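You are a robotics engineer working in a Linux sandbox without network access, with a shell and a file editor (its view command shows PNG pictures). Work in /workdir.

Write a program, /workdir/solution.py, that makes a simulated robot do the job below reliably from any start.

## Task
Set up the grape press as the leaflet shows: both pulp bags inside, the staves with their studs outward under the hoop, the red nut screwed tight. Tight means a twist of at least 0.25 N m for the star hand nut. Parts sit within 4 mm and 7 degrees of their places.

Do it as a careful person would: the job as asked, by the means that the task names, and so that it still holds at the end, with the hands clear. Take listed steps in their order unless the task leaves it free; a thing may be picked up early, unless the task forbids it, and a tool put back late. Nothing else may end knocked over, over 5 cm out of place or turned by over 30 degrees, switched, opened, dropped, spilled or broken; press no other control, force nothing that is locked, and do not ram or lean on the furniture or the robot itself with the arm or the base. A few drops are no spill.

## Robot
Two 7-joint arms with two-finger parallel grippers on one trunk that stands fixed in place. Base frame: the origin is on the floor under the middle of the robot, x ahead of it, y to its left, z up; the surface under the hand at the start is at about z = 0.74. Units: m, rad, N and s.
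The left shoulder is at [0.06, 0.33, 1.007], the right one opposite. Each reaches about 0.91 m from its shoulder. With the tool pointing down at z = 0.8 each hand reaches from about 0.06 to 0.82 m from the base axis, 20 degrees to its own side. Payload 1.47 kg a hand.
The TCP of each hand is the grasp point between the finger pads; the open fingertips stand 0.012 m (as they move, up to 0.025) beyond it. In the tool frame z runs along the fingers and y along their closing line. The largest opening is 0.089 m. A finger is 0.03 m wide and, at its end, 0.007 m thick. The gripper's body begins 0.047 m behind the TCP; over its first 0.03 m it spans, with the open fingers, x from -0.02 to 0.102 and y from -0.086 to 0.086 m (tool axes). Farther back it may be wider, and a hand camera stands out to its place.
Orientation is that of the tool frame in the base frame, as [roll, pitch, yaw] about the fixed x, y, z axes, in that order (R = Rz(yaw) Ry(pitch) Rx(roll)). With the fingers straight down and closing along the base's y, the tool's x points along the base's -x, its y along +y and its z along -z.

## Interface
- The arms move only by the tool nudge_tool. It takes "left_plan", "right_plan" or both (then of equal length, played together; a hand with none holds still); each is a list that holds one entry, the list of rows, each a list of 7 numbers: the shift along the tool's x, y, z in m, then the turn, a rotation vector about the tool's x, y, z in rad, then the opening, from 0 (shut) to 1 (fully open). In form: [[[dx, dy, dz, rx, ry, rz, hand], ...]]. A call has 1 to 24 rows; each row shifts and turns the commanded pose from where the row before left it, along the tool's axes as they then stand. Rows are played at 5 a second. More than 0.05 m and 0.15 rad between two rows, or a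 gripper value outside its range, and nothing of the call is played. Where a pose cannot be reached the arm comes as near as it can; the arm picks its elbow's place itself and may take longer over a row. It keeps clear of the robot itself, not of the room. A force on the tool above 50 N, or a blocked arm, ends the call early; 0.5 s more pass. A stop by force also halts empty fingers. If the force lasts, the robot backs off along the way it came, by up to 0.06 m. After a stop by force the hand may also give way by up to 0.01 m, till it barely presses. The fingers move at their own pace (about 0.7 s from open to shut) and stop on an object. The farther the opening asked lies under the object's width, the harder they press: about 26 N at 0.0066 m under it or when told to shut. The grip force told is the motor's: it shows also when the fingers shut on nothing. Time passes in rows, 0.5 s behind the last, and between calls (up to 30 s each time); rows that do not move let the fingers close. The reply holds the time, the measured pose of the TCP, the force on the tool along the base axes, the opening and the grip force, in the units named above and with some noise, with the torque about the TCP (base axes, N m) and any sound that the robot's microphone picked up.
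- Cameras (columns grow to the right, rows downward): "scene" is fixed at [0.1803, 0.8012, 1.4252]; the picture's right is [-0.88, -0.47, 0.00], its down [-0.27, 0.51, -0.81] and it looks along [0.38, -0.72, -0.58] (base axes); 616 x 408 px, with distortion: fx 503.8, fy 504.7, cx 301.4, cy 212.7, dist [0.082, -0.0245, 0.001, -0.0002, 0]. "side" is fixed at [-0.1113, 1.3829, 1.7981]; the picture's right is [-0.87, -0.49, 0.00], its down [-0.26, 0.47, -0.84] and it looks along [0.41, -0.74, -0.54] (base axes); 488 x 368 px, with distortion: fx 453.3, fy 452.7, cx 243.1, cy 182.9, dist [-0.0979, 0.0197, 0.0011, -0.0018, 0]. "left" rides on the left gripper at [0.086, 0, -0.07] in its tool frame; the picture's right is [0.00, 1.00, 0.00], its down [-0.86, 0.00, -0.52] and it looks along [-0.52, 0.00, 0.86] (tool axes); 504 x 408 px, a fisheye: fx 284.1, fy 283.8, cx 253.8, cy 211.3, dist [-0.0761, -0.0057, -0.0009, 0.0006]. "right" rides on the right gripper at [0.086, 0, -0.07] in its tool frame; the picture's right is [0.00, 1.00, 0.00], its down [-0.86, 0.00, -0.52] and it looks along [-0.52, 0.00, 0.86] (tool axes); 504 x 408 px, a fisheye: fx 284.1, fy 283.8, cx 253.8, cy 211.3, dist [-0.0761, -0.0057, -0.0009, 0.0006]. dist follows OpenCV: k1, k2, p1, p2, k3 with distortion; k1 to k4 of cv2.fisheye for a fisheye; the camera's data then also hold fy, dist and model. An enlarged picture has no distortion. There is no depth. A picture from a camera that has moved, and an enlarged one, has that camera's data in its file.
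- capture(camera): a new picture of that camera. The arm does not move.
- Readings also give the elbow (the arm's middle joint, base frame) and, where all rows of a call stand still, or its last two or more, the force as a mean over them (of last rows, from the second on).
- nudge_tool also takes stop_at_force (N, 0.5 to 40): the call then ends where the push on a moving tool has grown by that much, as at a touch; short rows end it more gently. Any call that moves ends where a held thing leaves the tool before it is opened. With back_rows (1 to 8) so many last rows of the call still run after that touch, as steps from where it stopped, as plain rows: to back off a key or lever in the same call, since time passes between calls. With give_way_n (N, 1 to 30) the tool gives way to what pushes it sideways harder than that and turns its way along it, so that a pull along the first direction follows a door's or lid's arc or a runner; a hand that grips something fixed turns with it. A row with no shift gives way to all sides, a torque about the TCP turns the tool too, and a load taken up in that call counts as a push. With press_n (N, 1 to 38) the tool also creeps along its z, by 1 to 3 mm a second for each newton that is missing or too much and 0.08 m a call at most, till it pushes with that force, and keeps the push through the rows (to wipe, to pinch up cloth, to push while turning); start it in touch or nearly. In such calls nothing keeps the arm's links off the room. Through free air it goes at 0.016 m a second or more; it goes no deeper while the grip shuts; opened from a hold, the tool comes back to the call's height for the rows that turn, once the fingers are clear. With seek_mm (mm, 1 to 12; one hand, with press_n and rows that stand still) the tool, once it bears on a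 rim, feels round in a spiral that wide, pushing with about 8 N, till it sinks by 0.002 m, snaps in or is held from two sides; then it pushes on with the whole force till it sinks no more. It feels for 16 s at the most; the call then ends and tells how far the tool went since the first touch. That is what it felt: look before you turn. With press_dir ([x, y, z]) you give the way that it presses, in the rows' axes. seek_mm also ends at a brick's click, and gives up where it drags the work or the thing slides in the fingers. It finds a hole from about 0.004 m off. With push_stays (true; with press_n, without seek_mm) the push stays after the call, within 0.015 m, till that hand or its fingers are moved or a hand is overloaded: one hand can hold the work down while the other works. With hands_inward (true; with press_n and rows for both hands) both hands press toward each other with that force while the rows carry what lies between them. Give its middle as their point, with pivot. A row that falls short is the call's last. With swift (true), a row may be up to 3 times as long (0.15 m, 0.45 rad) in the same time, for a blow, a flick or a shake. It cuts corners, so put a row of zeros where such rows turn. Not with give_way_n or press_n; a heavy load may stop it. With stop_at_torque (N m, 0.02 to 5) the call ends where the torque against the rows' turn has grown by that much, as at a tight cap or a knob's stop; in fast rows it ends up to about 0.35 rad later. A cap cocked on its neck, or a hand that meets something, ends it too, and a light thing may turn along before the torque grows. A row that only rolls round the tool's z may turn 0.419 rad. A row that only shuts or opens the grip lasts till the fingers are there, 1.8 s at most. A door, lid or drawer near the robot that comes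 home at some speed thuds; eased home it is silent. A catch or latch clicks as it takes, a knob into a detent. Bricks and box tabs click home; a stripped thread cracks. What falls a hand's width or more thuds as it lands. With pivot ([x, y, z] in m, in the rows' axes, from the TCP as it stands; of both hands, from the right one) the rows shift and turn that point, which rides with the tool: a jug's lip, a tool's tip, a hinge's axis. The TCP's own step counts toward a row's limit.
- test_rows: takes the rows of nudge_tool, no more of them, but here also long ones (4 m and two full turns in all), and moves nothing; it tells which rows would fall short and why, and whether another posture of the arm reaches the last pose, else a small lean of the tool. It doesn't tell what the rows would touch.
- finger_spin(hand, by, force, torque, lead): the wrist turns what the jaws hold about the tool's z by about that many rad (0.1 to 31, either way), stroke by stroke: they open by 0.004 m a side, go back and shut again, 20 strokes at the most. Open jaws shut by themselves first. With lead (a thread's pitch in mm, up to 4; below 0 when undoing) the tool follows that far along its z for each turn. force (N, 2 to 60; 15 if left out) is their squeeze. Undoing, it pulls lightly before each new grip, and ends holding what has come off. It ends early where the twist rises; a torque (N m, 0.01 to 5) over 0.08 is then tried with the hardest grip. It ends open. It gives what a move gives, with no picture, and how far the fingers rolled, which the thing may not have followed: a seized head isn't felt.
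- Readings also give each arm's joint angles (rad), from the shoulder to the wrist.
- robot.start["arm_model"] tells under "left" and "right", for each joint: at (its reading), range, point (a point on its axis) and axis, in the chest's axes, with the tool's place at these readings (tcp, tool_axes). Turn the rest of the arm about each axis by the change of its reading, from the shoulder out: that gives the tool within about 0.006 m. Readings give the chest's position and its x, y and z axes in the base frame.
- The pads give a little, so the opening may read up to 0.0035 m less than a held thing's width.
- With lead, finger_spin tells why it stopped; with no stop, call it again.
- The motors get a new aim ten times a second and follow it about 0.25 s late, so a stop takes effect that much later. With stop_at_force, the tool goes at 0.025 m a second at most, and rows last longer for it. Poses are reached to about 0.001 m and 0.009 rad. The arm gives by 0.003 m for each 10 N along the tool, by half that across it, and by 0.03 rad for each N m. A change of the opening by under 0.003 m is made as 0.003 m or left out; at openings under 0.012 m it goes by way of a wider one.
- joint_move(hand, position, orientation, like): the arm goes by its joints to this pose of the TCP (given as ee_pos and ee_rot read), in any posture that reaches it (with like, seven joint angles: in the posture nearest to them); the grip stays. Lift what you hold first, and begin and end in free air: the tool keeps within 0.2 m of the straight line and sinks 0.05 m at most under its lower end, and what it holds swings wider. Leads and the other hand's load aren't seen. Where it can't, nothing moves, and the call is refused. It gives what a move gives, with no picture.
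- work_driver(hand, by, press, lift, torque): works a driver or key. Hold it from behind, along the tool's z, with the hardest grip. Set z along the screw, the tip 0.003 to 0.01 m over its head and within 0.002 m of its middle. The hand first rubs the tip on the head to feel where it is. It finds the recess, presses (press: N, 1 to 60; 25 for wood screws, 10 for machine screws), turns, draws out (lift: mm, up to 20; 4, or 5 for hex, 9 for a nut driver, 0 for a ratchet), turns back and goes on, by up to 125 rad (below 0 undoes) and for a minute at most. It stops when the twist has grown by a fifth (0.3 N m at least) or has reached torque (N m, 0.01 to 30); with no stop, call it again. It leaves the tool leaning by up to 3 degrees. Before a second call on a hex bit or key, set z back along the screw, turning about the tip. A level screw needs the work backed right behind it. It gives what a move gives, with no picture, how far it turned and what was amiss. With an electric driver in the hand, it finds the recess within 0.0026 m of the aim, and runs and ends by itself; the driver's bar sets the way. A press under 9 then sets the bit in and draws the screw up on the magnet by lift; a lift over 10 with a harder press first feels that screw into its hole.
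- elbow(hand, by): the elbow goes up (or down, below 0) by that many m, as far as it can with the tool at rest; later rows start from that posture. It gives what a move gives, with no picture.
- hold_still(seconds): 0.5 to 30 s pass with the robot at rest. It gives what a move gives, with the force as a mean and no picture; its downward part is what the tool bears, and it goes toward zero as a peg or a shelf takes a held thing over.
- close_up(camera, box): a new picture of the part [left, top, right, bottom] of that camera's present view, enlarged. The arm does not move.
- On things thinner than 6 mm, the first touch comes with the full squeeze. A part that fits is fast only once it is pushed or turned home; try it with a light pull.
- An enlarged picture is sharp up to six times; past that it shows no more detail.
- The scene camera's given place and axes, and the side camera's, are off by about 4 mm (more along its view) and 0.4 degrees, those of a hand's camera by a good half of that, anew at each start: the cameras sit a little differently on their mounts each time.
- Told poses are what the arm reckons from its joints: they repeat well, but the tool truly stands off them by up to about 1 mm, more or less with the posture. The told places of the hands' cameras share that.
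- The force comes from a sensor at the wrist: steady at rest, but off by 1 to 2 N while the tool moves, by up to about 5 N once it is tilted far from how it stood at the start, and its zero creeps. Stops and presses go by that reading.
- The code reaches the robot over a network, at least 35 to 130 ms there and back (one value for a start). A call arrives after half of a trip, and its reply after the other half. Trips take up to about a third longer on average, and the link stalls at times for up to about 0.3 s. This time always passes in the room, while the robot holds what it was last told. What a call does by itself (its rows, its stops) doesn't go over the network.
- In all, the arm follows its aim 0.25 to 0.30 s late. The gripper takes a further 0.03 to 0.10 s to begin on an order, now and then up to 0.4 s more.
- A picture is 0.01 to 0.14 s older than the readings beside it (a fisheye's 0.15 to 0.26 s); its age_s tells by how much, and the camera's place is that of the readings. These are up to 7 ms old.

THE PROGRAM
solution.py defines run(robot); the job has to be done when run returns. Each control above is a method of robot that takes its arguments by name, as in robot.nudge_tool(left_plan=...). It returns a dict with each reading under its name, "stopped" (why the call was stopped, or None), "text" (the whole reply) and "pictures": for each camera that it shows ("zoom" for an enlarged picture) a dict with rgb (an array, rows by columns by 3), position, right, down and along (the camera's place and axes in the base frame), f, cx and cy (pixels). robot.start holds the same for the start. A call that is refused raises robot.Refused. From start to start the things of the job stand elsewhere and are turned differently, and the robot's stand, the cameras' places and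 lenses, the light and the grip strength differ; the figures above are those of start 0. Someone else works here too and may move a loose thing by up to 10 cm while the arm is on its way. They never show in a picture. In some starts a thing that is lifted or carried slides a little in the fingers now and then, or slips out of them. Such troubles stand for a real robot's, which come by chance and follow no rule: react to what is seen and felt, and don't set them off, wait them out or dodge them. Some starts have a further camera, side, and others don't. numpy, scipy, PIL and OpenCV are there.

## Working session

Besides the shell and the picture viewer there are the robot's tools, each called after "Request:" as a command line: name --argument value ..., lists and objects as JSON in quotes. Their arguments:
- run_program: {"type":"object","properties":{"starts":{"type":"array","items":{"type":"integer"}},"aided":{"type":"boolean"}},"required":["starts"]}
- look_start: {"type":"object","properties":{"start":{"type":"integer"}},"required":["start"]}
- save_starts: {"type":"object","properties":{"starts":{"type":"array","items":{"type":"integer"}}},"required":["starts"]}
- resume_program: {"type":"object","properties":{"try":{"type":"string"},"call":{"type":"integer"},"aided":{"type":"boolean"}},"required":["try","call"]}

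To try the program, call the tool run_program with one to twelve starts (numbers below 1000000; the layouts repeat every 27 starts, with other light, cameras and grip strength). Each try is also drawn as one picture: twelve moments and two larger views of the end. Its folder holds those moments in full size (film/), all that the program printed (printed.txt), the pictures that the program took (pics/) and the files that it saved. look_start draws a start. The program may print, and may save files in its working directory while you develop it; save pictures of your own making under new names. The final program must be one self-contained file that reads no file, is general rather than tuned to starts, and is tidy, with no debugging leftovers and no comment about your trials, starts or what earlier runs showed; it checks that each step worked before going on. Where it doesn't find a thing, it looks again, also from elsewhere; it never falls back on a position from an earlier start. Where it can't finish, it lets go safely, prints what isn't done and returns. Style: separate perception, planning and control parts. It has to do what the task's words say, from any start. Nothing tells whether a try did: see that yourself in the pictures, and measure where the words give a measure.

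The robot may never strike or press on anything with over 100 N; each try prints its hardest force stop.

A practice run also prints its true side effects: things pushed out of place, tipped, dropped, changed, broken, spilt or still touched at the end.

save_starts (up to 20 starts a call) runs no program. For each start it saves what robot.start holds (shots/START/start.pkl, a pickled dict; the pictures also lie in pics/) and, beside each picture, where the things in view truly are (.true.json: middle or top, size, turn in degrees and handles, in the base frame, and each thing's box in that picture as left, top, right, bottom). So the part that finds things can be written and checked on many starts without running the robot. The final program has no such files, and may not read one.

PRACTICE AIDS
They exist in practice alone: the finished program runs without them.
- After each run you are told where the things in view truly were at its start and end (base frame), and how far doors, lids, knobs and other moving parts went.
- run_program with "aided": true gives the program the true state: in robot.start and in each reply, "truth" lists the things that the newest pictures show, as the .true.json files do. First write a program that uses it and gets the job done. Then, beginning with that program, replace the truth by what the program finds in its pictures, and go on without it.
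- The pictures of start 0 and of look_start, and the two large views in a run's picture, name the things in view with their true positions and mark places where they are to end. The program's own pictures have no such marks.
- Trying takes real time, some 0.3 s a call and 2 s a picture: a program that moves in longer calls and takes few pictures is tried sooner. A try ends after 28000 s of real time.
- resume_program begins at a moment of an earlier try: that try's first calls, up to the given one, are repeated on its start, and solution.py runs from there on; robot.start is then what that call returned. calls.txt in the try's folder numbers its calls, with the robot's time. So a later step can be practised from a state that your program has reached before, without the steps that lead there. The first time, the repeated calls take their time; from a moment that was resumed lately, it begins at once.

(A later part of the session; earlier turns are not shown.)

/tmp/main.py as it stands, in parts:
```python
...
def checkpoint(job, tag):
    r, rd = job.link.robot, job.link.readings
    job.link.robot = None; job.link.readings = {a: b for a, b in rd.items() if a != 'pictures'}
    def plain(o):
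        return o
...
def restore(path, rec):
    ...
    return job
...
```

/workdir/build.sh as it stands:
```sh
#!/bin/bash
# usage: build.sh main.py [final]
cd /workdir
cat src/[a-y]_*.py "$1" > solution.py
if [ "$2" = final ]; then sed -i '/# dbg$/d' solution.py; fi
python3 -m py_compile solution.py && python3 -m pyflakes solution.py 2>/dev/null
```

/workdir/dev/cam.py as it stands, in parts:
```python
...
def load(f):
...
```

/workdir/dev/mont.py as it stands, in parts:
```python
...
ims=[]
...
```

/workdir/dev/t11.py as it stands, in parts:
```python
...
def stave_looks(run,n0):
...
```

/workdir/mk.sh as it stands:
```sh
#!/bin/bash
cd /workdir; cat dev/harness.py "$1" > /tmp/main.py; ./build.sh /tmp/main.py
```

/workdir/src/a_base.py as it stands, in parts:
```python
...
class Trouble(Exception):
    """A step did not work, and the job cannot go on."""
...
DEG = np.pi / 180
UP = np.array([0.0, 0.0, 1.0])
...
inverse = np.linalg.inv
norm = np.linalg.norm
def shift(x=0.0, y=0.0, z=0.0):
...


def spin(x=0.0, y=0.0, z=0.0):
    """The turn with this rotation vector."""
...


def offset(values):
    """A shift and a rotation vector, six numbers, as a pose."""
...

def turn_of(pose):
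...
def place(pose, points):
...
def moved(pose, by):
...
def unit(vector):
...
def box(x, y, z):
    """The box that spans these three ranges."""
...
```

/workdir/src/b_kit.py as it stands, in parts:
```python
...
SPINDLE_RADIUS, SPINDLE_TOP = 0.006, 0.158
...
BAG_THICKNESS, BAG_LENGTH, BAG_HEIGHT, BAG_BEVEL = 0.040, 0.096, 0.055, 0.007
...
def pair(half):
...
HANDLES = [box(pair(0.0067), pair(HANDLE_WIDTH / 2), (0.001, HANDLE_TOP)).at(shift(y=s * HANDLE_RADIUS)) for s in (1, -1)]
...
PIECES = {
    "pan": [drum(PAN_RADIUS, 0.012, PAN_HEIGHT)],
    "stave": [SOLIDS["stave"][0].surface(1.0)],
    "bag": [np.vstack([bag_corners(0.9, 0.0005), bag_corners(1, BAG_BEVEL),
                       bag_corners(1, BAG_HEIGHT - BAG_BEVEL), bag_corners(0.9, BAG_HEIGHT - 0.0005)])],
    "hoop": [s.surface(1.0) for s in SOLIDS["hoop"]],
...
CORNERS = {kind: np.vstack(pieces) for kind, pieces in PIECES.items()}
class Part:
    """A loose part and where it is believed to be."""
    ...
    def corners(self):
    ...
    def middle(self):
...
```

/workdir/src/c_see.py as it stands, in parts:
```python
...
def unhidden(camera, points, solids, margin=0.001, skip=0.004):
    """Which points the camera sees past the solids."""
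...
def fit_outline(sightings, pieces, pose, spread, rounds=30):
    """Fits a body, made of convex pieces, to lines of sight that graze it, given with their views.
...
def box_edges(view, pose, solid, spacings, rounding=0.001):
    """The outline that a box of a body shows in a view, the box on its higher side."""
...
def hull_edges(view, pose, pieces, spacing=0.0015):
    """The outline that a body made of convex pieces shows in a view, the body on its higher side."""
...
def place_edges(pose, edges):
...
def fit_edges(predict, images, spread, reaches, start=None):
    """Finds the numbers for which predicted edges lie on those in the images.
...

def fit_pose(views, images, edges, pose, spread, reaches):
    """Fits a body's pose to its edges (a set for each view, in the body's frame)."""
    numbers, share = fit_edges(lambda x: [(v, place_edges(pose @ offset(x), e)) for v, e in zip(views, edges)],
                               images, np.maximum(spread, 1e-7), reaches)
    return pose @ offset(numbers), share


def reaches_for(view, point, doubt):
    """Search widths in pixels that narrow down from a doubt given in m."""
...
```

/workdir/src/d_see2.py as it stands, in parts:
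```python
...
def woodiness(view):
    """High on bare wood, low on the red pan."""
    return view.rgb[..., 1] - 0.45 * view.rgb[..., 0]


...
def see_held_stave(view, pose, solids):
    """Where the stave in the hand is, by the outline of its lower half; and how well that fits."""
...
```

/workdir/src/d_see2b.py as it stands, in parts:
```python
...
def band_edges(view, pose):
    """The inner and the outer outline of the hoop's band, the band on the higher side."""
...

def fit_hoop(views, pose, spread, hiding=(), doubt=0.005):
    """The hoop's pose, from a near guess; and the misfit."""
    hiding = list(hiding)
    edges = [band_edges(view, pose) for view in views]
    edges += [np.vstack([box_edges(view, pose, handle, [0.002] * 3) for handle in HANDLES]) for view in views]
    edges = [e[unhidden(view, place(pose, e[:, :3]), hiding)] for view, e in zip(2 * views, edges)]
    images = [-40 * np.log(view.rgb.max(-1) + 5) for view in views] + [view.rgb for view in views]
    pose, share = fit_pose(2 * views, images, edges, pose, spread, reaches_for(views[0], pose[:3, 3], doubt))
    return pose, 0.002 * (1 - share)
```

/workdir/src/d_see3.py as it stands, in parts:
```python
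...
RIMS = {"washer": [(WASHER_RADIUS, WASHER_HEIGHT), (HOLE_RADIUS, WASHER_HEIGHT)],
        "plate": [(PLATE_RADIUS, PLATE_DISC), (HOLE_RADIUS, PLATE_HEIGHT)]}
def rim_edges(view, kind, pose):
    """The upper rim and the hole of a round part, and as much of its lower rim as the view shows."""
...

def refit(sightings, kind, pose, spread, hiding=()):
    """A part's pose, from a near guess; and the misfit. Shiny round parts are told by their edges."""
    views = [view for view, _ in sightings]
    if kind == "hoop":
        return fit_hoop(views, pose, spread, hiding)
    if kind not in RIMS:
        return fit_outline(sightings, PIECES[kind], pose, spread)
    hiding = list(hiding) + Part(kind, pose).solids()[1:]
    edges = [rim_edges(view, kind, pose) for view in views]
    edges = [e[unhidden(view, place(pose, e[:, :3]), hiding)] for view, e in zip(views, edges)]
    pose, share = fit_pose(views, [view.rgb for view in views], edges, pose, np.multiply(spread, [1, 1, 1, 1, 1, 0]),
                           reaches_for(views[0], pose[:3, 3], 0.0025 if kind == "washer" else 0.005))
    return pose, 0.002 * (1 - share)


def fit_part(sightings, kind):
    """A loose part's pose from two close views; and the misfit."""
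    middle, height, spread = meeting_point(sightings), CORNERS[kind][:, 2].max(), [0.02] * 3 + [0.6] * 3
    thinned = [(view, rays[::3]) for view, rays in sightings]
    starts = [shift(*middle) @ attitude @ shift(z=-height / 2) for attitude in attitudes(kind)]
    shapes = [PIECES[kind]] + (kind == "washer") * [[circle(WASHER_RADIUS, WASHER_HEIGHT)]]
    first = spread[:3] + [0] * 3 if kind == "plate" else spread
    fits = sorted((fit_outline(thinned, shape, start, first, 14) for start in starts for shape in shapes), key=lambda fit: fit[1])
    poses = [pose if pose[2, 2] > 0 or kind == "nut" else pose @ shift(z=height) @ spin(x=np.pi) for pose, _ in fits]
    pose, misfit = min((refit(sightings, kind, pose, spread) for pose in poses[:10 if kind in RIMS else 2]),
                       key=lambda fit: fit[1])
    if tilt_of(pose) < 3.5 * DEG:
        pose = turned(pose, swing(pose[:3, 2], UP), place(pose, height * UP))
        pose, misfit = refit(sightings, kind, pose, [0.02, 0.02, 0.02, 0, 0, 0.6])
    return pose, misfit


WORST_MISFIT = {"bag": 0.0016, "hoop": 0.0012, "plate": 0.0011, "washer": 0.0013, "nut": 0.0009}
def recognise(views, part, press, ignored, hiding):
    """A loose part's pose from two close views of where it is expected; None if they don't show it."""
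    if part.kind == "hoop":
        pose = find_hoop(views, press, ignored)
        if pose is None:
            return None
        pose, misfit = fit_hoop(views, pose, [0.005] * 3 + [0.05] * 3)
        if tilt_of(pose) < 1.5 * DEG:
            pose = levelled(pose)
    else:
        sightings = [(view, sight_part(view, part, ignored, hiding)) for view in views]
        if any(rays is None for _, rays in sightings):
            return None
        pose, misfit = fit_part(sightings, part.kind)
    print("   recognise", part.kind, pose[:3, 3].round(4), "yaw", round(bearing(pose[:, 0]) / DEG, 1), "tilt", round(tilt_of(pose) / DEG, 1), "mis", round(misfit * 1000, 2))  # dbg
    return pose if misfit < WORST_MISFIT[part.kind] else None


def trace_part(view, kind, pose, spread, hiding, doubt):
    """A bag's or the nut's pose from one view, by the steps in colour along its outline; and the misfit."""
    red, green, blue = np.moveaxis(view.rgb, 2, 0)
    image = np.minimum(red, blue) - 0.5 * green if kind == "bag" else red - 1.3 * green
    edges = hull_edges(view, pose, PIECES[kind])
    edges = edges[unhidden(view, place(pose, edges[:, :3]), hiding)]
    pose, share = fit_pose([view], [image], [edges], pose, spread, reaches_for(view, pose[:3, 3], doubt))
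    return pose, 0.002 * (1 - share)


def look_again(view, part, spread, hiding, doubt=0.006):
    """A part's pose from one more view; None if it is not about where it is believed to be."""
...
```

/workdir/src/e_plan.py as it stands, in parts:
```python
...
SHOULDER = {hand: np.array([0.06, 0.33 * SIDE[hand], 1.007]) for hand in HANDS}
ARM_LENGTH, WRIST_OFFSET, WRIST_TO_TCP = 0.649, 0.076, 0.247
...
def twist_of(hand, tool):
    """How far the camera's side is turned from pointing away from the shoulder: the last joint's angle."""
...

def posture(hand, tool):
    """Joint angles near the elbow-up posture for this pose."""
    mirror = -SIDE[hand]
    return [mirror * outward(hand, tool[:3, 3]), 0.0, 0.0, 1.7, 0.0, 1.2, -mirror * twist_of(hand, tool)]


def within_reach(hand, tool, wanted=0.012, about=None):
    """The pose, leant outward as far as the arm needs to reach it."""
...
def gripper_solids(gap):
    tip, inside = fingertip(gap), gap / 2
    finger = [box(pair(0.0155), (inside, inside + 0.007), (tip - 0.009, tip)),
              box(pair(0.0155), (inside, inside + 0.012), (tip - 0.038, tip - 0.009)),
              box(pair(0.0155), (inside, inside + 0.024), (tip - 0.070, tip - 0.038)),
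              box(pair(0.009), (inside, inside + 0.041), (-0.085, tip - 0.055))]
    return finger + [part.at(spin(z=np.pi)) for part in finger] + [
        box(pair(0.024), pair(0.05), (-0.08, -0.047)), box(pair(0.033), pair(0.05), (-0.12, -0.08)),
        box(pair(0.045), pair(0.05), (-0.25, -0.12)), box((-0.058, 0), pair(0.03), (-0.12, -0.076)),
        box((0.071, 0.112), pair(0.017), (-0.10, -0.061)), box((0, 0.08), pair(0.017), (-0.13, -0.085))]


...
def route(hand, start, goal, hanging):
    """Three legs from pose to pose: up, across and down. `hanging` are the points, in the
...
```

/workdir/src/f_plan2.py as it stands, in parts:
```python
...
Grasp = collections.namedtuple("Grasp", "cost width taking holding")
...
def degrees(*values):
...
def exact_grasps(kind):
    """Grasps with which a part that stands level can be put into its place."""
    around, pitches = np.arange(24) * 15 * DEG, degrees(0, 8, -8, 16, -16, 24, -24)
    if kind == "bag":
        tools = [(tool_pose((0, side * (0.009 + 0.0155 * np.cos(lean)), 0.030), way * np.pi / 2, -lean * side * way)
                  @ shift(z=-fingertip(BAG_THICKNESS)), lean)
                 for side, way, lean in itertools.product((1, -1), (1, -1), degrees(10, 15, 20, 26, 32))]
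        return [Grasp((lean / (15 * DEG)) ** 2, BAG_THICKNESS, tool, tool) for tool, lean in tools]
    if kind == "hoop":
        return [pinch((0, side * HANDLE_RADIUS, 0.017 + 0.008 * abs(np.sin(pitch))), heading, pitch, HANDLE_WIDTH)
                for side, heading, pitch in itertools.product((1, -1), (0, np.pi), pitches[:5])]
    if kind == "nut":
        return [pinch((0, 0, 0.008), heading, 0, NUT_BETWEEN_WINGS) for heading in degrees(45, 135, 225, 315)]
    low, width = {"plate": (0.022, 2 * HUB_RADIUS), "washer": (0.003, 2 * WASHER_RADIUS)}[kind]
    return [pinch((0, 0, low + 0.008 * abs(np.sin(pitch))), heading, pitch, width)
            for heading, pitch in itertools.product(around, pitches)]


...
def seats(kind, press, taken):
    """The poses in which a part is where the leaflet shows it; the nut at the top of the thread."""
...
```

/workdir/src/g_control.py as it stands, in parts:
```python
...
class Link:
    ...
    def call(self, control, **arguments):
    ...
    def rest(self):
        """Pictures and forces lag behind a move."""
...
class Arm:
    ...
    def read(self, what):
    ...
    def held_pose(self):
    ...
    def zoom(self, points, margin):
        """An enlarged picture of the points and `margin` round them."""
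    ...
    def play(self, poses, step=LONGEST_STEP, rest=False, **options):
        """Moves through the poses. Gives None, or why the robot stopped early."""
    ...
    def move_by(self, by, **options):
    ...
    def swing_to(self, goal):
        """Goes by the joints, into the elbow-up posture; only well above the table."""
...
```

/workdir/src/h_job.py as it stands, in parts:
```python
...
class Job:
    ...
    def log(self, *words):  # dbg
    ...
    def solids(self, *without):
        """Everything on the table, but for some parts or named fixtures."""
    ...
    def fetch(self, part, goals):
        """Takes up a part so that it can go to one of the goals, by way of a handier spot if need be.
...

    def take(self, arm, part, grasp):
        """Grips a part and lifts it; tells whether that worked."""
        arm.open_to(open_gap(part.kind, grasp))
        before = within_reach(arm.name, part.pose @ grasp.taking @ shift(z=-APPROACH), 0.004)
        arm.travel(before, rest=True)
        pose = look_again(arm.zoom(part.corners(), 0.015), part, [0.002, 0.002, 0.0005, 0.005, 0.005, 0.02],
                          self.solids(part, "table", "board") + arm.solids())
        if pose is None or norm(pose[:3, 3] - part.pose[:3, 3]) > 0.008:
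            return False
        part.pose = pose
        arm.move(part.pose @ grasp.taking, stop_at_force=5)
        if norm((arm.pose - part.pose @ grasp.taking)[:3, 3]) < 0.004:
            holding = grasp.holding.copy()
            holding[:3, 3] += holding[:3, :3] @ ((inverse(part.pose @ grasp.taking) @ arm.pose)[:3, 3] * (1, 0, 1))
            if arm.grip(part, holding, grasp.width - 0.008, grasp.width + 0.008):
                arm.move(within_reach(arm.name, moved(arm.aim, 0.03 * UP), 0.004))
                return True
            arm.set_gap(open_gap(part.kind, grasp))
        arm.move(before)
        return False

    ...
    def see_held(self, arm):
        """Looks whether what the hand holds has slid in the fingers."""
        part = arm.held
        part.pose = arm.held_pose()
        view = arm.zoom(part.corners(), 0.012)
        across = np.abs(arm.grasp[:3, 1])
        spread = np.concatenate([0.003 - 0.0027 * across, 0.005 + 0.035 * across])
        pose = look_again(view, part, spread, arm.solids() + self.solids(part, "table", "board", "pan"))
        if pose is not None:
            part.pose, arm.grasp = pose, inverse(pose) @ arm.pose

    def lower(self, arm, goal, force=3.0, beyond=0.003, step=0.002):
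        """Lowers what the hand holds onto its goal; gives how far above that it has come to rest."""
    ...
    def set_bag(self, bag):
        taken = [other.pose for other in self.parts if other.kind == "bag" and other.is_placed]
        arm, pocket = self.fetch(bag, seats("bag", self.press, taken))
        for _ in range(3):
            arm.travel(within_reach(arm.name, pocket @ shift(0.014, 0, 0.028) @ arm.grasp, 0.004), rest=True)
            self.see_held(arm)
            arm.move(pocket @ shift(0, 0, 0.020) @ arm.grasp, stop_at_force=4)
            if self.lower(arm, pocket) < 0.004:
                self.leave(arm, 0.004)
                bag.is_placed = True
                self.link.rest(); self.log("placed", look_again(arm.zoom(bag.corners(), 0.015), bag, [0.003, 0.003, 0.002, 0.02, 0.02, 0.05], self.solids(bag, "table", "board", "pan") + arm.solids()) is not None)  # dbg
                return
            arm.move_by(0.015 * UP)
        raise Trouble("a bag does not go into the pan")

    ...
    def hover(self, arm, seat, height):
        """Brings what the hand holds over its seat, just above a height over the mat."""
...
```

View /workdir/v/a.png

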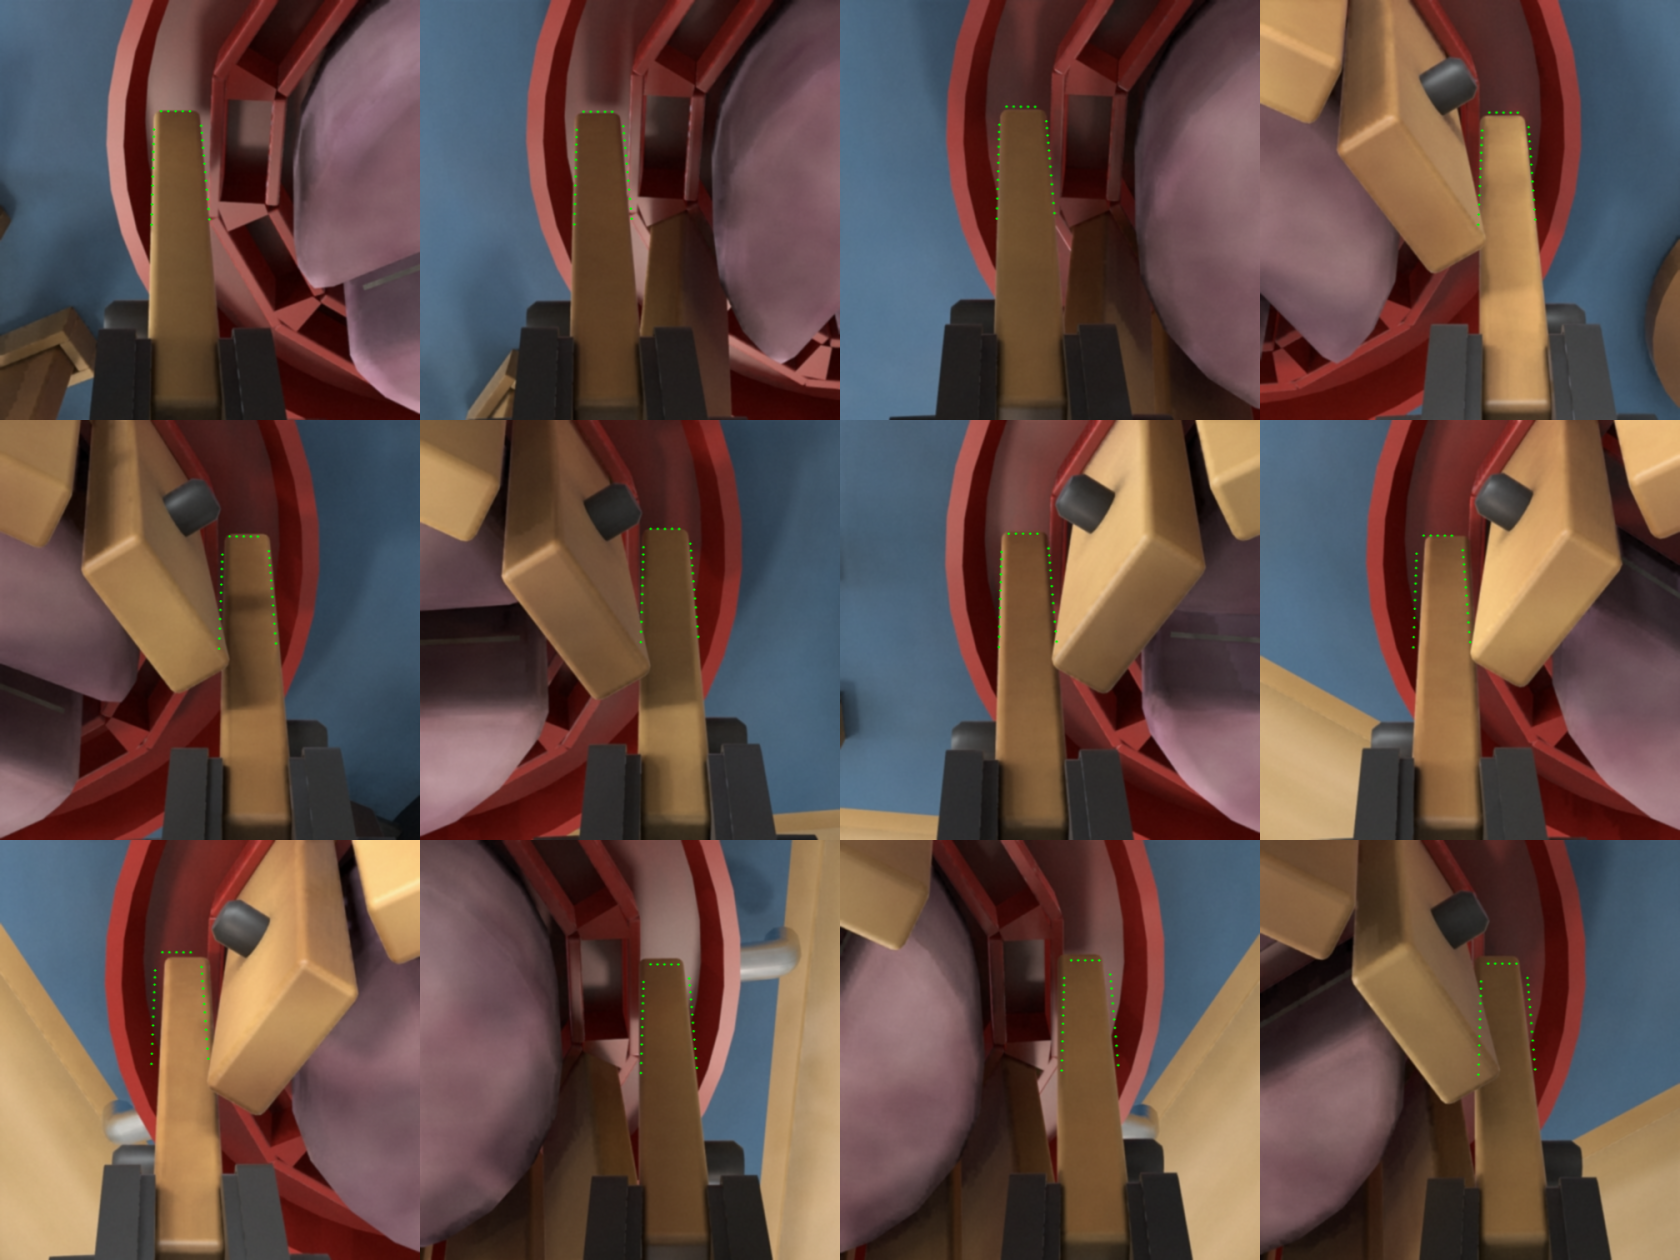

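```bash
cd /workdir && python3 - <<'E'
def sub(p,*pairs):
    s=open(p).read()
    for a,b in zip(pairs[::2],pairs[1::2]):
        assert a in s,(p,a); s=s.replace(a,b)
    open(p,'w').write(s)
sub('src/d_see2.py','''    """High on bare wood, low on the red pan."""
    return view.rgb[..., 1] - 0.45 * view.rgb[..., 0]''','''    """High on bare wood; low on the pan, on its highlights and on the mat."""
    return view.rgb[..., 1] - view.rgb[..., 2]''')
sub('src/c_see.py','''def fit_pose(views, images, edges, pose, spread, reaches):
    """Fits a body's pose to its edges (a set for each view, in the body's frame)."""
    numbers, share = fit_edges(lambda x: [(v, place_edges(pose @ offset(x), e)) for v, e in zip(views, edges)],
                               images, np.maximum(spread, 1e-7), reaches)
    return pose @ offset(numbers), share''','''def fit_pose(views, images, edges, pose, spread, reaches, frame=None):
    """Fits a body's pose to its edges (a set for each view, in the body's frame).
    `spread` is along and about the axes of a frame, by default the body's own."""
    frame = pose if frame is None else frame
    within = inverse(frame) @ pose
    numbers, share = fit_edges(lambda x: [(v, place_edges(frame @ offset(x) @ within, e)) for v, e in zip(views, edges)],
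                               images, np.maximum(spread, 1e-7), reaches)
    return frame @ offset(numbers) @ within, share''')
s=open('src/d_see2b.py').read(); a=s.index('def fit_hoop'); open('src/d_see2b.py','w').write(s[:a].rstrip()+'\n')
s=open('src/d_see3.py').read()
a=s.index('def refit('); b=s.index('def fit_part(')
s=s[:a]+'''def telling_edges(view, kind, pose):
    """The edges by which a part is told in a view, each set with the image that shows it best."""
    red, green, blue = np.moveaxis(view.rgb, 2, 0)
    if kind == "hoop":
        handles = np.vstack([box_edges(view, pose, handle, [0.002] * 3) for handle in HANDLES])
        return [(band_edges(view, pose), -40 * np.log(view.rgb.max(-1) + 5)), (handles, view.rgb)]
    if kind in RIMS:
        edges = rim_edges(view, kind, pose)
        return [(edges[unhidden(view, place(pose, edges[:, :3]), Part(kind, pose).solids()[1:])], view.rgb)]
    image = np.minimum(red, blue) - 0.5 * green if kind == "bag" else red - 1.3 * green
    return [(hull_edges(view, pose, PIECES[kind]), image)]


def trace_part(views, kind, pose, spread, doubt, hiding=(), frame=None):
    """A part's pose by its edges, from a guess within `doubt`; and the misfit."""
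    sets = [(view, image, edges[unhidden(view, place(pose, edges[:, :3]), hiding)])
            for view in views for edges, image in telling_edges(view, kind, pose)]
    pose, share = fit_pose(*zip(*sets), pose, spread, reaches_for(views[0], pose[:3, 3], doubt), frame)
    return pose, 0.002 * (1 - share)


def refit(sightings, kind, pose, spread):
    """A part's pose, from a near guess; and the misfit. Shiny round parts are told by their edges."""
    if kind not in RIMS:
        return fit_outline(sightings, PIECES[kind], pose, spread)
    return trace_part([view for view, _ in sightings], kind, pose, np.multiply(spread, [1, 1, 1, 1, 1, 0]),
                      0.0025 if kind == "washer" else 0.005)


'''+s[b:]
s=s.replace("pose, misfit = fit_hoop(views, pose, [0.005] * 3 + [0.05] * 3)","pose, misfit = trace_part(views, \"hoop\", pose, [0.005] * 3 + [0.05] * 3, 0.005)")
a=s.index('def trace_part(view, kind')
s=s[:a]+'''def look_again(view, part, frame, spread, hiding):
    """A part's pose from one more view; None if it is not about where it is believed to be."""
    fits = [trace_part([view], part.kind, part.pose, spread, doubt, hiding, frame) for doubt in (0.002, 0.006)]
    pose, misfit = min(fits, key=lambda fit: fit[1])
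    change = inverse(frame) @ pose @ inverse(part.pose) @ frame  # dbg
    print("   again", part.kind, (change[:3, 3] * 1000).round(1), (turn_of(change) / DEG).round(1), "mis", round(misfit * 1000, 2))  # dbg
    return pose if misfit < WORST_MISFIT[part.kind] else None
'''
open('src/d_see3.py','w').write(s)
sub('src/e_plan.py','box(pair(0.024), pair(0.05), (-0.08, -0.047)), box(pair(0.033), pair(0.05), (-0.12, -0.08)),','box(pair(0.031), pair(0.05), (-0.08, -0.047)), box(pair(0.036), pair(0.05), (-0.12, -0.08)),',
'''def posture(hand, tool):''','''def swivel(hand, tool, elbow):
    """How far the elbow has swung aside from its highest place."""
    to_wrist = unit(tool[:3, 3] - WRIST_TO_TCP * tool[:3, 2] - SHOULDER[hand])
    aside = unit(np.cross(UP, to_wrist))
    return np.arctan2((elbow - SHOULDER[hand]) @ aside, (elbow - SHOULDER[hand]) @ np.cross(to_wrist, aside))


def posture(hand, tool):''')
sub('src/f_plan2.py','degrees(10, 15, 20, 26, 32))]','degrees(13, 16, 20, 26, 32))]','Grasp((lean / (15 * DEG)) ** 2, BAG_THICKNESS','Grasp(((lean - 19 * DEG) / (7 * DEG)) ** 2, BAG_THICKNESS')
sub('src/g_control.py','''        for _ in range(3):
            up, across, down = route(self.name, self.aim, goal, hanging)
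            if self.held is None and abs(self.read("joint angles")[2]) > 0.6:
                print("   elbow reset", self.read("joint angles"))  # dbg
                self.play(up + [within_reach(self.name, moved(up[-1] if up else self.aim, 0.05 * UP), 0.02)])
                self.swing_to(self.aim)
                continue
''','''        for attempt in range(3):
            if attempt or abs(swivel(self.name, self.pose, self.read("elbow"))) > 30 * DEG:
                s0, t0 = swivel(self.name, self.pose, self.read("elbow")), self.link.readings["time_s"]  # dbg
                self.link.call("elbow", hand=self.name, by=0.2)
                print("   elbow", attempt, round(s0 / DEG), round(swivel(self.name, self.pose, self.read("elbow")) / DEG), self.link.readings["time_s"] - t0, ((self.pose - self.aim)[:3, 3] * 1000).round(1))  # dbg
            up, across, down = route(self.name, self.aim, goal, hanging)
''')
sub('src/h_job.py','''        pose = look_again(arm.zoom(part.corners(), 0.015), part, [0.002, 0.002, 0.0005, 0.005, 0.005, 0.02],
                          self.solids(part, "table", "board") + arm.solids())
        if pose is None or norm(pose[:3, 3] - part.pose[:3, 3]) > 0.008:
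            return False
        part.pose = pose
''','''        if not self.is_there(arm, part, 0.004):
            return False
''','''    def take(self, arm, part, grasp):''','''    def is_there(self, arm, part, tolerance):
        """Looks whether a part stands where it is believed to."""
        pose = look_again(arm.zoom(part.corners(), 0.015), part, shift(*part.middle()), [0.003, 0.003, 0, 0, 0, 0.03],
                          self.solids(part, "table", "board", "pan") + arm.solids())
        return pose is not None and norm(Part(part.kind, pose).middle() - part.middle()) < tolerance

    def take(self, arm, part, grasp):''','''        across = np.abs(arm.grasp[:3, 1])
        spread = np.concatenate([0.003 - 0.0027 * across, 0.005 + 0.035 * across])
        pose = look_again(view, part, spread, arm.solids() + self.solids(part, "table", "board", "pan"))
        if pose is not None:
            part.pose, arm.grasp = pose, inverse(pose) @ arm.pose
''','''        pose = look_again(view, part, arm.pose, [0.003, 0, 0.003, 0, 0.04, 0], arm.solids() + self.solids(part, "table", "board", "pan"))
        if pose is not None and norm(place(pose, CORNERS[part.kind]) - part.corners(), axis=1).max() > 0.003 * (part.kind == "bag"):
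            part.pose, arm.grasp = pose, inverse(pose) @ arm.pose
''','''self.link.rest(); self.log("placed", look_again(arm.zoom(bag.corners(), 0.015), bag, [0.003, 0.003, 0.002, 0.02, 0.02, 0.05], self.solids(bag, "table", "board", "pan") + arm.solids()) is not None)''','''self.log("placed", self.is_there(arm, bag, 0.003))''')
E
cat > dev/m_d.py <<'E'
def main(robot):
    job = restore('/workdir/runs/017_start70/state_316.pkl', robot)
    nut = [p for p in job.parts if p.kind == 'nut'][0]
    arm, seat = job.fetch(nut, seats('nut', job.press, []))
    checkpoint(job, 'fetched nut')
    job.hover(arm, seat, SPINDLE_TOP)
    job.lower(arm, moved(seat, -0.018 * UP), force=3)
    arm.zoom(arm.held_pose()[None, :3, 3], 0.04)
    checkpoint(job, 'nut on top')
    print(job.link.readings['text'])
E
./mk.sh dev/m_d.py; cd dev; python3 - <<'E'
from t11 import *
J,out=stave_looks('017_start70',248)
for n,az,v,tool,pose in out:
    S=[s for q in J.parts if q.kind=='stave' and norm((q.pose-pose)[:2,3])>0.02 for s in q.solids()]
    p,sh=see_held_stave(v,pose,S); d=inverse(pose)@p; print(az,(d[:3,3]*1000).round(1),(turn_of(d)*1000).round(),round(sh,2))
E
```

```text
60 [ 0.2 -0.  -0.1] [-0. -2.  0.] 1.0
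30 [ 0.5  0.4 -0.1] [-1. -3.  0.] 1.0
0 [-0.1  0.7 -0. ] [-0. -0.  0.] 1.0
-30 [-0.4 -0.8 -0.1] [ 0. 11. -0.] 0.94
-60 [ 0.3  0.6 -0.1] [ 0.  1. -0.] 1.0
-90 [-0.3 -0.  -0. ] [-0.  3.  0.] 1.0
90 [ 0.1 -0.5 -0. ] [-0. -0.  0.] 0.92
120 [-1.7  0.1 -0. ] [-0. 14.  1.] 0.77
150 [-1.9  1.2 -0.1] [-0.  9.  0.] 0.9
-180 [-1.1  1.4 -0. ] [-0. 14. -0.] 0.96
-150 [-1.6  1.3 -0. ] [-0. 16.  0.] 1.0
-120 [-1.7  1.7 -0. ] [-0. 18.  0.] 1.0
```

Request:
resume_program --try "017_start70" --call 316

```text
start 70: the program ran to its end; ended at 614 s after 36 calls; force stops 0; side effects: must nut is still touched; picture: runs/018_start70/film.png
truly, at the start (base frame, m): grape press pan middle [0.645, 0.13, 0.831], turned -90.0 degrees; grape pulp bag middle [0.819, 0.51, 0.779], turned -111.0 degrees; grape pulp bag middle [0.765, 0.296, 0.779], turned 169.0 degrees; press stave middle [0.576, 0.45, 0.799], turned -90.0 degrees; press stave middle [0.576, 0.395, 0.799], turned -90.0 degrees; press stave middle [0.576, 0.34, 0.799], turned -90.0 degrees; press stave middle [0.576, 0.285, 0.799], turned -90.0 degrees; press stave middle [0.631, 0.45, 0.799], turned -90.0 degrees; press stave middle [0.631, 0.395, 0.799], turned -90.0 degrees; press stave middle [0.631, 0.34, 0.799], turned -90.0 degrees; press stave middle [0.631, 0.285, 0.799], turned -90.0 degrees; press stave middle [0.686, 0.45, 0.799], turned -90.0 degrees; press stave middle [0.686, 0.395, 0.799], turned -90.0 degrees; press stave middle [0.686, 0.34, 0.799], turned -90.0 degrees; press stave middle [0.686, 0.285, 0.799], turned -90.0 degrees; press hoop middle [0.62, -0.11, 0.778], turned -90.0 degrees
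truly, at the end (base frame, m): grape press pan middle [0.645, 0.13, 0.831], turned -90.0 degrees; grape pulp bag middle [0.684, 0.13, 0.805], turned -89.0 degrees; grape pulp bag middle [0.626, 0.13, 0.805], turned 90.0 degrees; press stave middle [0.711, 0.098, 0.825], turned 60.0 degrees; press stave middle [0.718, 0.131, 0.825], turned 90.0 degrees; press stave middle [0.71, 0.162, 0.825], turned 120.0 degrees; press stave middle [0.687, 0.185, 0.825], turned 150.0 degrees; press stave middle [0.622, 0.185, 0.825], turned -150.0 degrees; press stave middle [0.655, 0.194, 0.825], turned 180.0 degrees; press stave middle [0.656, 0.066, 0.825], turned 0.0 degrees; press stave middle [0.686, 0.075, 0.825], turned 30.0 degrees; press stave middle [0.623, 0.075, 0.825], turned -30.0 degrees; press stave middle [0.6, 0.098, 0.825], turned -60.0 degrees; press stave middle [0.591, 0.13, 0.825], turned -89.0 degrees; press stave middle [0.599, 0.161, 0.825], turned -120.0 degrees; press hoop middle [0.654, 0.13, 0.862], turned -90.0 degrees
   recognise nut [ 0.7676 -0.1634  0.7523] yaw 37.2 tilt 0.0 mis 0.19
[560s #321] way nut staging right cost 0.4 lean [10, 10]
   again nut [ 0.4 -0.1 -0. ] [0. 0. 0.] mis 0.59
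   grip nut 0.0451 27.9 [ 0.  -0.8  0.2]
[581s #329] put down [0.0004 0.0004 0.0006] [-0.1 -1.   0.3]
   recognise nut [0.4836 0.0693 0.7406] yaw 0.4 tilt 0.0 mis 0.69
[594s #337] way nut exact left cost 0.0 lean [0, 0]
   again nut [-0.  -0.6 -0. ] [ 0.   0.  -0.2] mis 0.65
   grip nut 0.0407 27.7 [ 0.8  0.  -0.9]
== checkpoint fetched nut call 342 t 603.9
   again nut [0.1 0.  1.8] [-0.  -0.1 -0. ] mis 0.56
[607s #346]   pan [-0.3  0. ] 1.0
[612s #350]   lowered [ 0.1 -0.6 10.2] [ 0.7  0.  -0.9] [0.   0.17 0.  ]
== checkpoint nut on top call 352 t 613.5
2.67 times; it has an f, cx and cy of its own
real 188 {'nudge_tool': 162, 'capture': 4, 'close_up': 10, 'hold_still': 11}
```

```bash
cd /workdir && python3 dev/mont.py v/a.png 3 520 0 $(ls runs/018_start70/pics/*zoom.png | tail -3) && cat > dev/m_d.py <<'E'
def main(robot):
    job = restore('/workdir/runs/018_start70/state_352.pkl', robot)
    arm = job.arms['left']
    def show(tag): print(tag, round(job.link.readings['time_s'], 1), (arm.pose[:3, 3] * 1000).round(1), 'tw', round(twist_of('left', arm.pose) / DEG), 'j7', arm.read('joint angles')[6], 'F', arm.force, 'M', arm.read('moment'), 'gap', arm.gap)
    def roll(angle, **k):
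        n = int(abs(angle) / 0.41) + 1
        r = job.link.call('nudge_tool', left_plan=[[[0, 0, 0, 0, 0, angle / n, arm.opening]] * n + [[0] * 6 + [arm.opening]] * 2], **k)
        arm.aim = arm.aim @ spin(z=angle)
        if r['stopped']: print(r['stopped'])
        if k.get('press_n'): arm.aim = arm.pose
    show('start')
    roll(-(130 * DEG - twist_of('left', arm.pose)), press_n=3); show('back')
    for _ in range(3): roll(np.pi / 2, press_n=3); show('fwd')
    arm.move_by(0.003 * UP, step=0.001, stop_at_force=4, rest=True); show('pull')
    arm.move_by(-0.001 * UP, rest=True); show('relax')
    checkpoint(job, 'first stroke')
    t = time.time(); r = job.link.call('finger_spin', hand='left', by=6.28, force=15, torque=0.3, lead=2); print(r['text'][:700], time.time() - t); show('spin')
    arm.zoom(arm.held_pose()[None, :3, 3], 0.04)
E
./mk.sh dev/m_d.py
```

```text
(no output)
```

View /workdir/v/a.png

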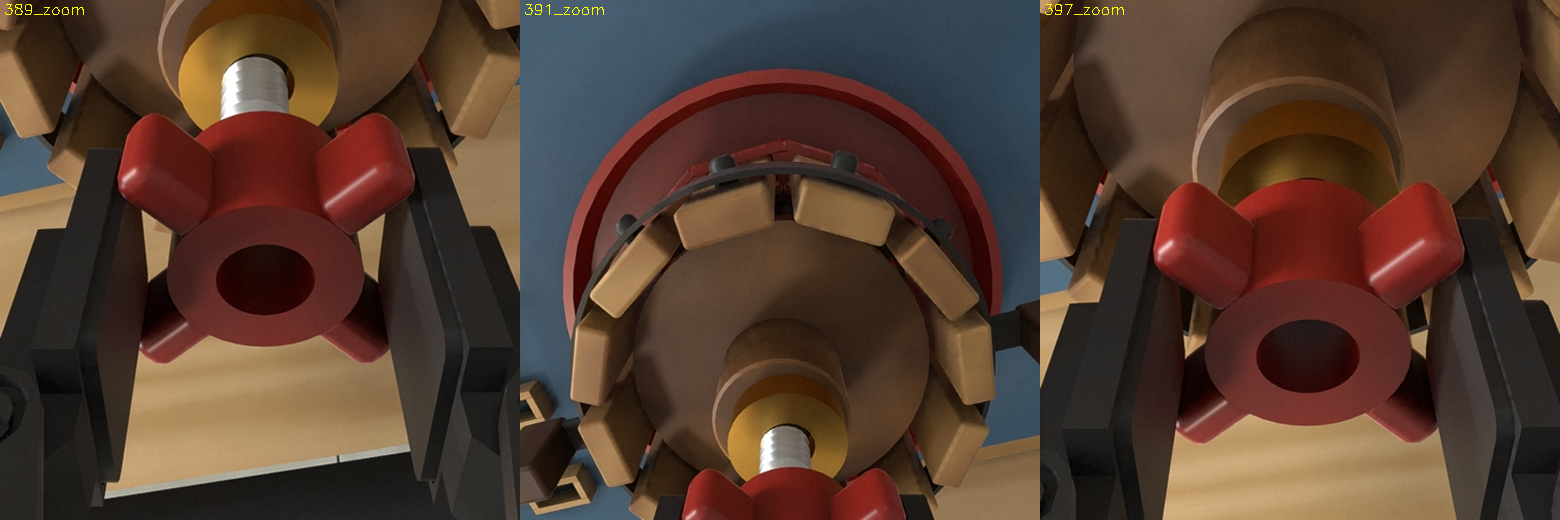

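Request:
resume_program --try "018_start70" --call 352

```text
start 70: the program ran to its end; ended at 622 s after 5 calls; force stops 0; side effects: must nut is still touched; must stave does not stay where it was left; must stave does not stay where it was left; must stave does not stay where it was left; must stave does not stay where it was left; picture: runs/019_start70/film.png
truly, at the start (base frame, m): grape press pan middle [0.645, 0.13, 0.831], turned -90.0 degrees; grape pulp bag middle [0.819, 0.51, 0.779], turned -111.0 degrees; grape pulp bag middle [0.765, 0.296, 0.779], turned 169.0 degrees; press stave middle [0.576, 0.45, 0.799], turned -90.0 degrees; press stave middle [0.576, 0.395, 0.799], turned -90.0 degrees; press stave middle [0.576, 0.34, 0.799], turned -90.0 degrees; press stave middle [0.576, 0.285, 0.799], turned -90.0 degrees; press stave middle [0.631, 0.45, 0.799], turned -90.0 degrees; press stave middle [0.631, 0.395, 0.799], turned -90.0 degrees; press stave middle [0.631, 0.34, 0.799], turned -90.0 degrees; press stave middle [0.631, 0.285, 0.799], turned -90.0 degrees; press stave middle [0.686, 0.45, 0.799], turned -90.0 degrees; press stave middle [0.686, 0.395, 0.799], turned -90.0 degrees; press stave middle [0.686, 0.34, 0.799], turned -90.0 degrees; press stave middle [0.686, 0.285, 0.799], turned -90.0 degrees; press hoop middle [0.62, -0.11, 0.778], turned -90.0 degrees
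truly, at the end (base frame, m): grape press pan middle [0.663, 0.153, 0.832], turned -79.0 degrees; grape pulp bag middle [0.644, 0.152, 0.807], turned 98.0 degrees; press stave middle [0.733, 0.134, 0.826], turned 71.0 degrees; press stave middle [0.736, 0.167, 0.826], turned 101.0 degrees; press stave middle [0.721, 0.197, 0.827], turned 131.0 degrees; press stave middle [0.694, 0.215, 0.827], turned 161.0 degrees; press stave middle [0.632, 0.204, 0.828], turned -139.0 degrees; press stave middle [0.662, 0.218, 0.828], turned -169.0 degrees; press stave middle [0.685, 0.093, 0.826], turned 11.0 degrees; press stave middle [0.715, 0.107, 0.826], turned 40.0 degrees; press stave middle [0.652, 0.096, 0.827], turned -19.0 degrees; press stave middle [0.625, 0.114, 0.827], turned -49.0 degrees; press stave middle [0.611, 0.144, 0.827], turned -78.0 degrees; press stave middle [0.615, 0.176, 0.828], turned -109.0 degrees; press hoop middle [0.675, 0.157, 0.864], turned -79.0 degrees; pressing disc middle [0.674, 0.155, 0.858], turned -81.0 degrees
start 613.6 [654.9 129.7 936.5] tw 4 j7 0.187 F [ 0.9 -0.2 -0.8] M [ 0.03  0.19 -0.01] gap 0.0407
stopped in row 6 (left hand): the held thing left the tool; the commanded pose is now the measured one
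back 615.2 [664.8 156.6 936.4] tw 79 j7 1.421 F [ 1.5  6.3 -0.2] M [ 0.21  0.1  -0.4 ] gap 0.0101
fwd 617.1 [667.9 138.2 942.5] tw -9 j7 -0.054 F [ 15.2 -14.7   5.3] M [-0.65 -0.07  0.2 ] gap 0.0088
fwd 619.0 [655.9 128.9 947.3] tw -100 j7 -1.546 F [ -6.9 -19.8   3.3] M [-0.48  0.44 -0.04] gap 0.008
fwd 620.9 [658.  156.8 943.1] tw 170 j7 -3.018 F [-15.7  11.6   1.6] M [0.31 0.41 0.15] gap 0.008
Traceback (most recent call last):
  File "solution.py", line 1742, in run
    try: main(rec)
         ~~~~^^^^^
  File "solution.py", line 1759, in main
    arm.move_by(0.003 * UP, step=0.001, stop_at_force=4, rest=True); show('pull')
    ~~~~~~~~~~~^^^^^^^^^^^^^^^^^^^^^^^^^^^^^^^^^^^^^^^^^^^^^^^^^^^^
  File "solution.py", line 1318, in move_by
    return self.move(moved(self.aim, by), **options)
           ~~~~~~~~~^^^^^^^^^^^^^^^^^^^^^^^^^^^^^^^^
  File "solution.py", line 1315, in move
    return self.play([pose], **options)
           ~~~~~~~~~^^^^^^^^^^^^^^^^^^^
  File "solution.py", line 1294, in play
    self.check_hold()
    ~~~~~~~~~~~~~~~^^
  File "solution.py", line 1312, in check_hold
    raise Dropped(part.kind)
<run_path>.Dropped: nut
real 83 {'nudge_tool': 83}
```

```bash
cd /workdir && ls runs/019_start70/film; python3 - <<'E'
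import pickle
for n,name,k,o in pickle.load(open('/workdir/runs/019_start70/log.pkl','rb'))[:2]:
    print(n,name,k['left_plan'][0][0],len(k['left_plan'][0])); print(o['text'][:900])
L=pickle.load(open('/workdir/runs/018_start70/log.pkl','rb'))
print([o for n,name,k,o in L if 'left_joint angles' in o][-1]['text'][:600])
E
python3 dev/mont.py v/a.png 4 400 0 $(ls runs/019_start70/film/* | head -8)
```

```text
00_553s.png
01_553s.png
02_583s.png
03_583s.png
04_583s.png
05_583s.png
06_614s.png
07_614s.png
08_614s.png
09_614s.png
10_622s.png
11_622s.png
353 nudge_tool [0, 0, 0, 0, 0, np.float64(-0.36702580206272045), 0.0] 8
time_s: 615.2
left_ee_pos: [0.6648, 0.1566, 0.9364]
left_ee_rot: [3.135, -0.025, 1.093]
left_force: [1.5, 6.3, -0.2]
left_moment: [0.21, 0.1, -0.4]
left_finger_gap: 0.0101
left_grip_force: 28.0
left_joint angles: [0.215, 0.569, 0.101, 1.349, -0.084, 1.215, 1.421]
left_elbow: [0.2562, 0.282, 1.226]
right_ee_pos: [0.4004, -0.4594, 1.0315]
right_ee_rot: [-3.141, -0.175, -0.248]
right_force: [0.4, -1.1, 0.0]
right_moment: [0.17, 0.05, 0.01]
right_finger_gap: 0.0651
right_grip_force: 0.1
right_joint angles: [0.157, -0.595, -0.429, 2.389, -0.265, 1.138, 0.113]
right_elbow: [-0.0601, -0.3711, 1.276]
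left joints allow a turn about the tool's z of: [4.887, -1.745]
chest position: [0.0002, 0.0, 1.007]
chest axes: [[1.0, 0.0, -0.0003], [0.0, 1.0, -0.0002], [0.0003, 0.0002, 1.0]]
stopped in row 6 (left hand): the held thing left the tool; the commanded pose is now the measured one
354 nudge_tool [0, 0, 0, 0, 0, 0.39269908169872414, 0.0] 6
time_s: 617.1
left_ee_pos: [0.6679, 0.1382, 0.9425]
left_ee_rot: [3.138, -0.049, -0.47]
left_force: [15.2, -14.7, 5.3]
left_mean force: [15.39, -14.93, 5.94]
left_moment: [-0.65, -0.07, 0.2]
left_finger_gap: 0.0088
left_grip_force: 28.1
left_joint angles: [0.044, 0.59, 0.363, 1.346, -0.204, 1.196, -0.054]
left_elbow: [0.2629, 0.3018, 1.223]
right_ee_pos: [0.4006, -0.4597, 1.0312]
right_ee_rot: [-3.141, -0.175, -0.248]
right_force: [-0.4, -1.5, 0.3]
right_mean force: [-0.47, -1.47, 0.25]
right_moment: [0.23, -0.04, 0.03]
right_finger_gap: 0.0651
right_grip_force: 0.1
right_joint angles: [0.159, -0.595, -0.429, 2.389, -0.265, 1.138, 0.113]
right_elbow: [-0.0601, -0.3711, 1.276]
left joints allow a turn about the tool's z of: [3.316, -3.316]
chest position: [0.0001, -0.0006, 1.007]
chest axes: [[1.0, 0.0, -0.0003], [0.0, 1.0, 0.0004], [0.0003, -0.0004, 1.0]]
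time_s: 613.5
left_ee_pos: [0.655, 0.1296, 0.9363]
left_ee_rot: [-3.14, 0.0, -0.258]
left_force: [0.7, -0.2, -0.8]
left_mean force: [0.78, -0.12, -0.85]
left_moment: [0.02, 0.16, -0.01]
left_finger_gap: 0.0407
left_grip_force: 27.3
left_joint angles: [0.068, 0.602, 0.367, 1.333, -0.216, 1.246, 0.187]
left_elbow: [0.2639, 0.297, 1.221]
right_ee_pos: [0.4004, -0.4593, 1.0313]
right_ee_rot: [3.142, -0.175, -0.246]
right_force: [0.0, -1.0, -0.2]
right_mean force: [0.02, -0.98, -0.09]
right_moment: [0.15, 0.02, 0.01]
right_finger_gap: 0.0651
right_grip_force: 0.1
right_joint angles: [0.159, -0.595,
```

View /workdir/v/a.png

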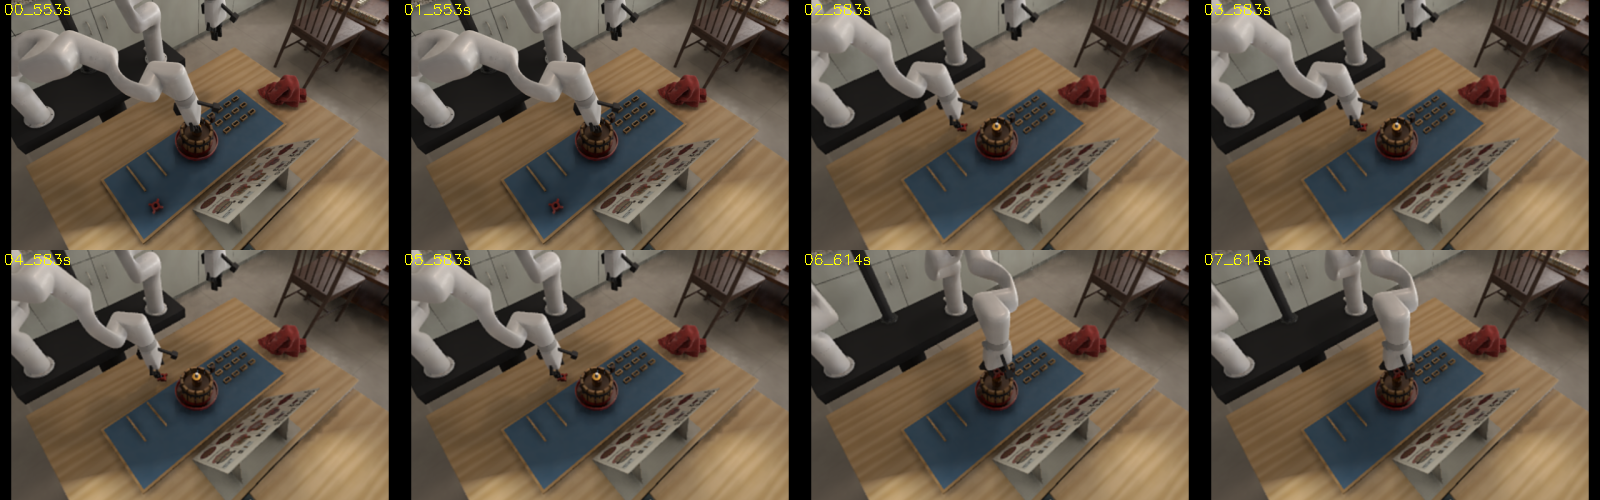

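```bash
cd /workdir
cat > dev/m_d.py <<'E'
def main(robot):
    job = restore('/workdir/runs/018_start70/state_352.pkl', robot)
    arm = job.arms['left']
    def show(tag): print(tag, round(job.link.readings['time_s'], 1), (arm.pose[:3, 3] * 1000).round(1), 'tw', round(twist_of('left', arm.pose) / DEG), 'j', arm.read('joint angles')[[0, 2, 6]], 'F', arm.force, 'M', arm.read('moment'), 'gap', arm.gap)
    def roll(angle, per, dz=0, **k):
        n = int(abs(angle) / per) + 1
        r = job.link.call('nudge_tool', left_plan=[[[0, 0, dz / n, 0, 0, angle / n, arm.opening]] * n + [[0] * 6 + [arm.opening]] * 2], **k)
        arm.aim = arm.aim @ spin(z=angle) @ shift(z=dz)
        if r['stopped']: print(r['stopped']); raise Trouble()
        if k.get('press_n'): arm.aim = arm.pose
    show('start')
    for _ in range(2): roll(0.4, 0.1); show('fwd')
    for _ in range(2): roll(-0.4, 0.1); show('back')
    for _ in range(2): roll(-0.8, 0.14); show('back')
    for _ in range(2): roll(1.6, 0.14); show('fwd')
    arm.move_by(0.003 * UP, step=0.001, stop_at_force=4, rest=True); show('pull')
E
./mk.sh dev/m_d.py
```

```text
(no output)
```

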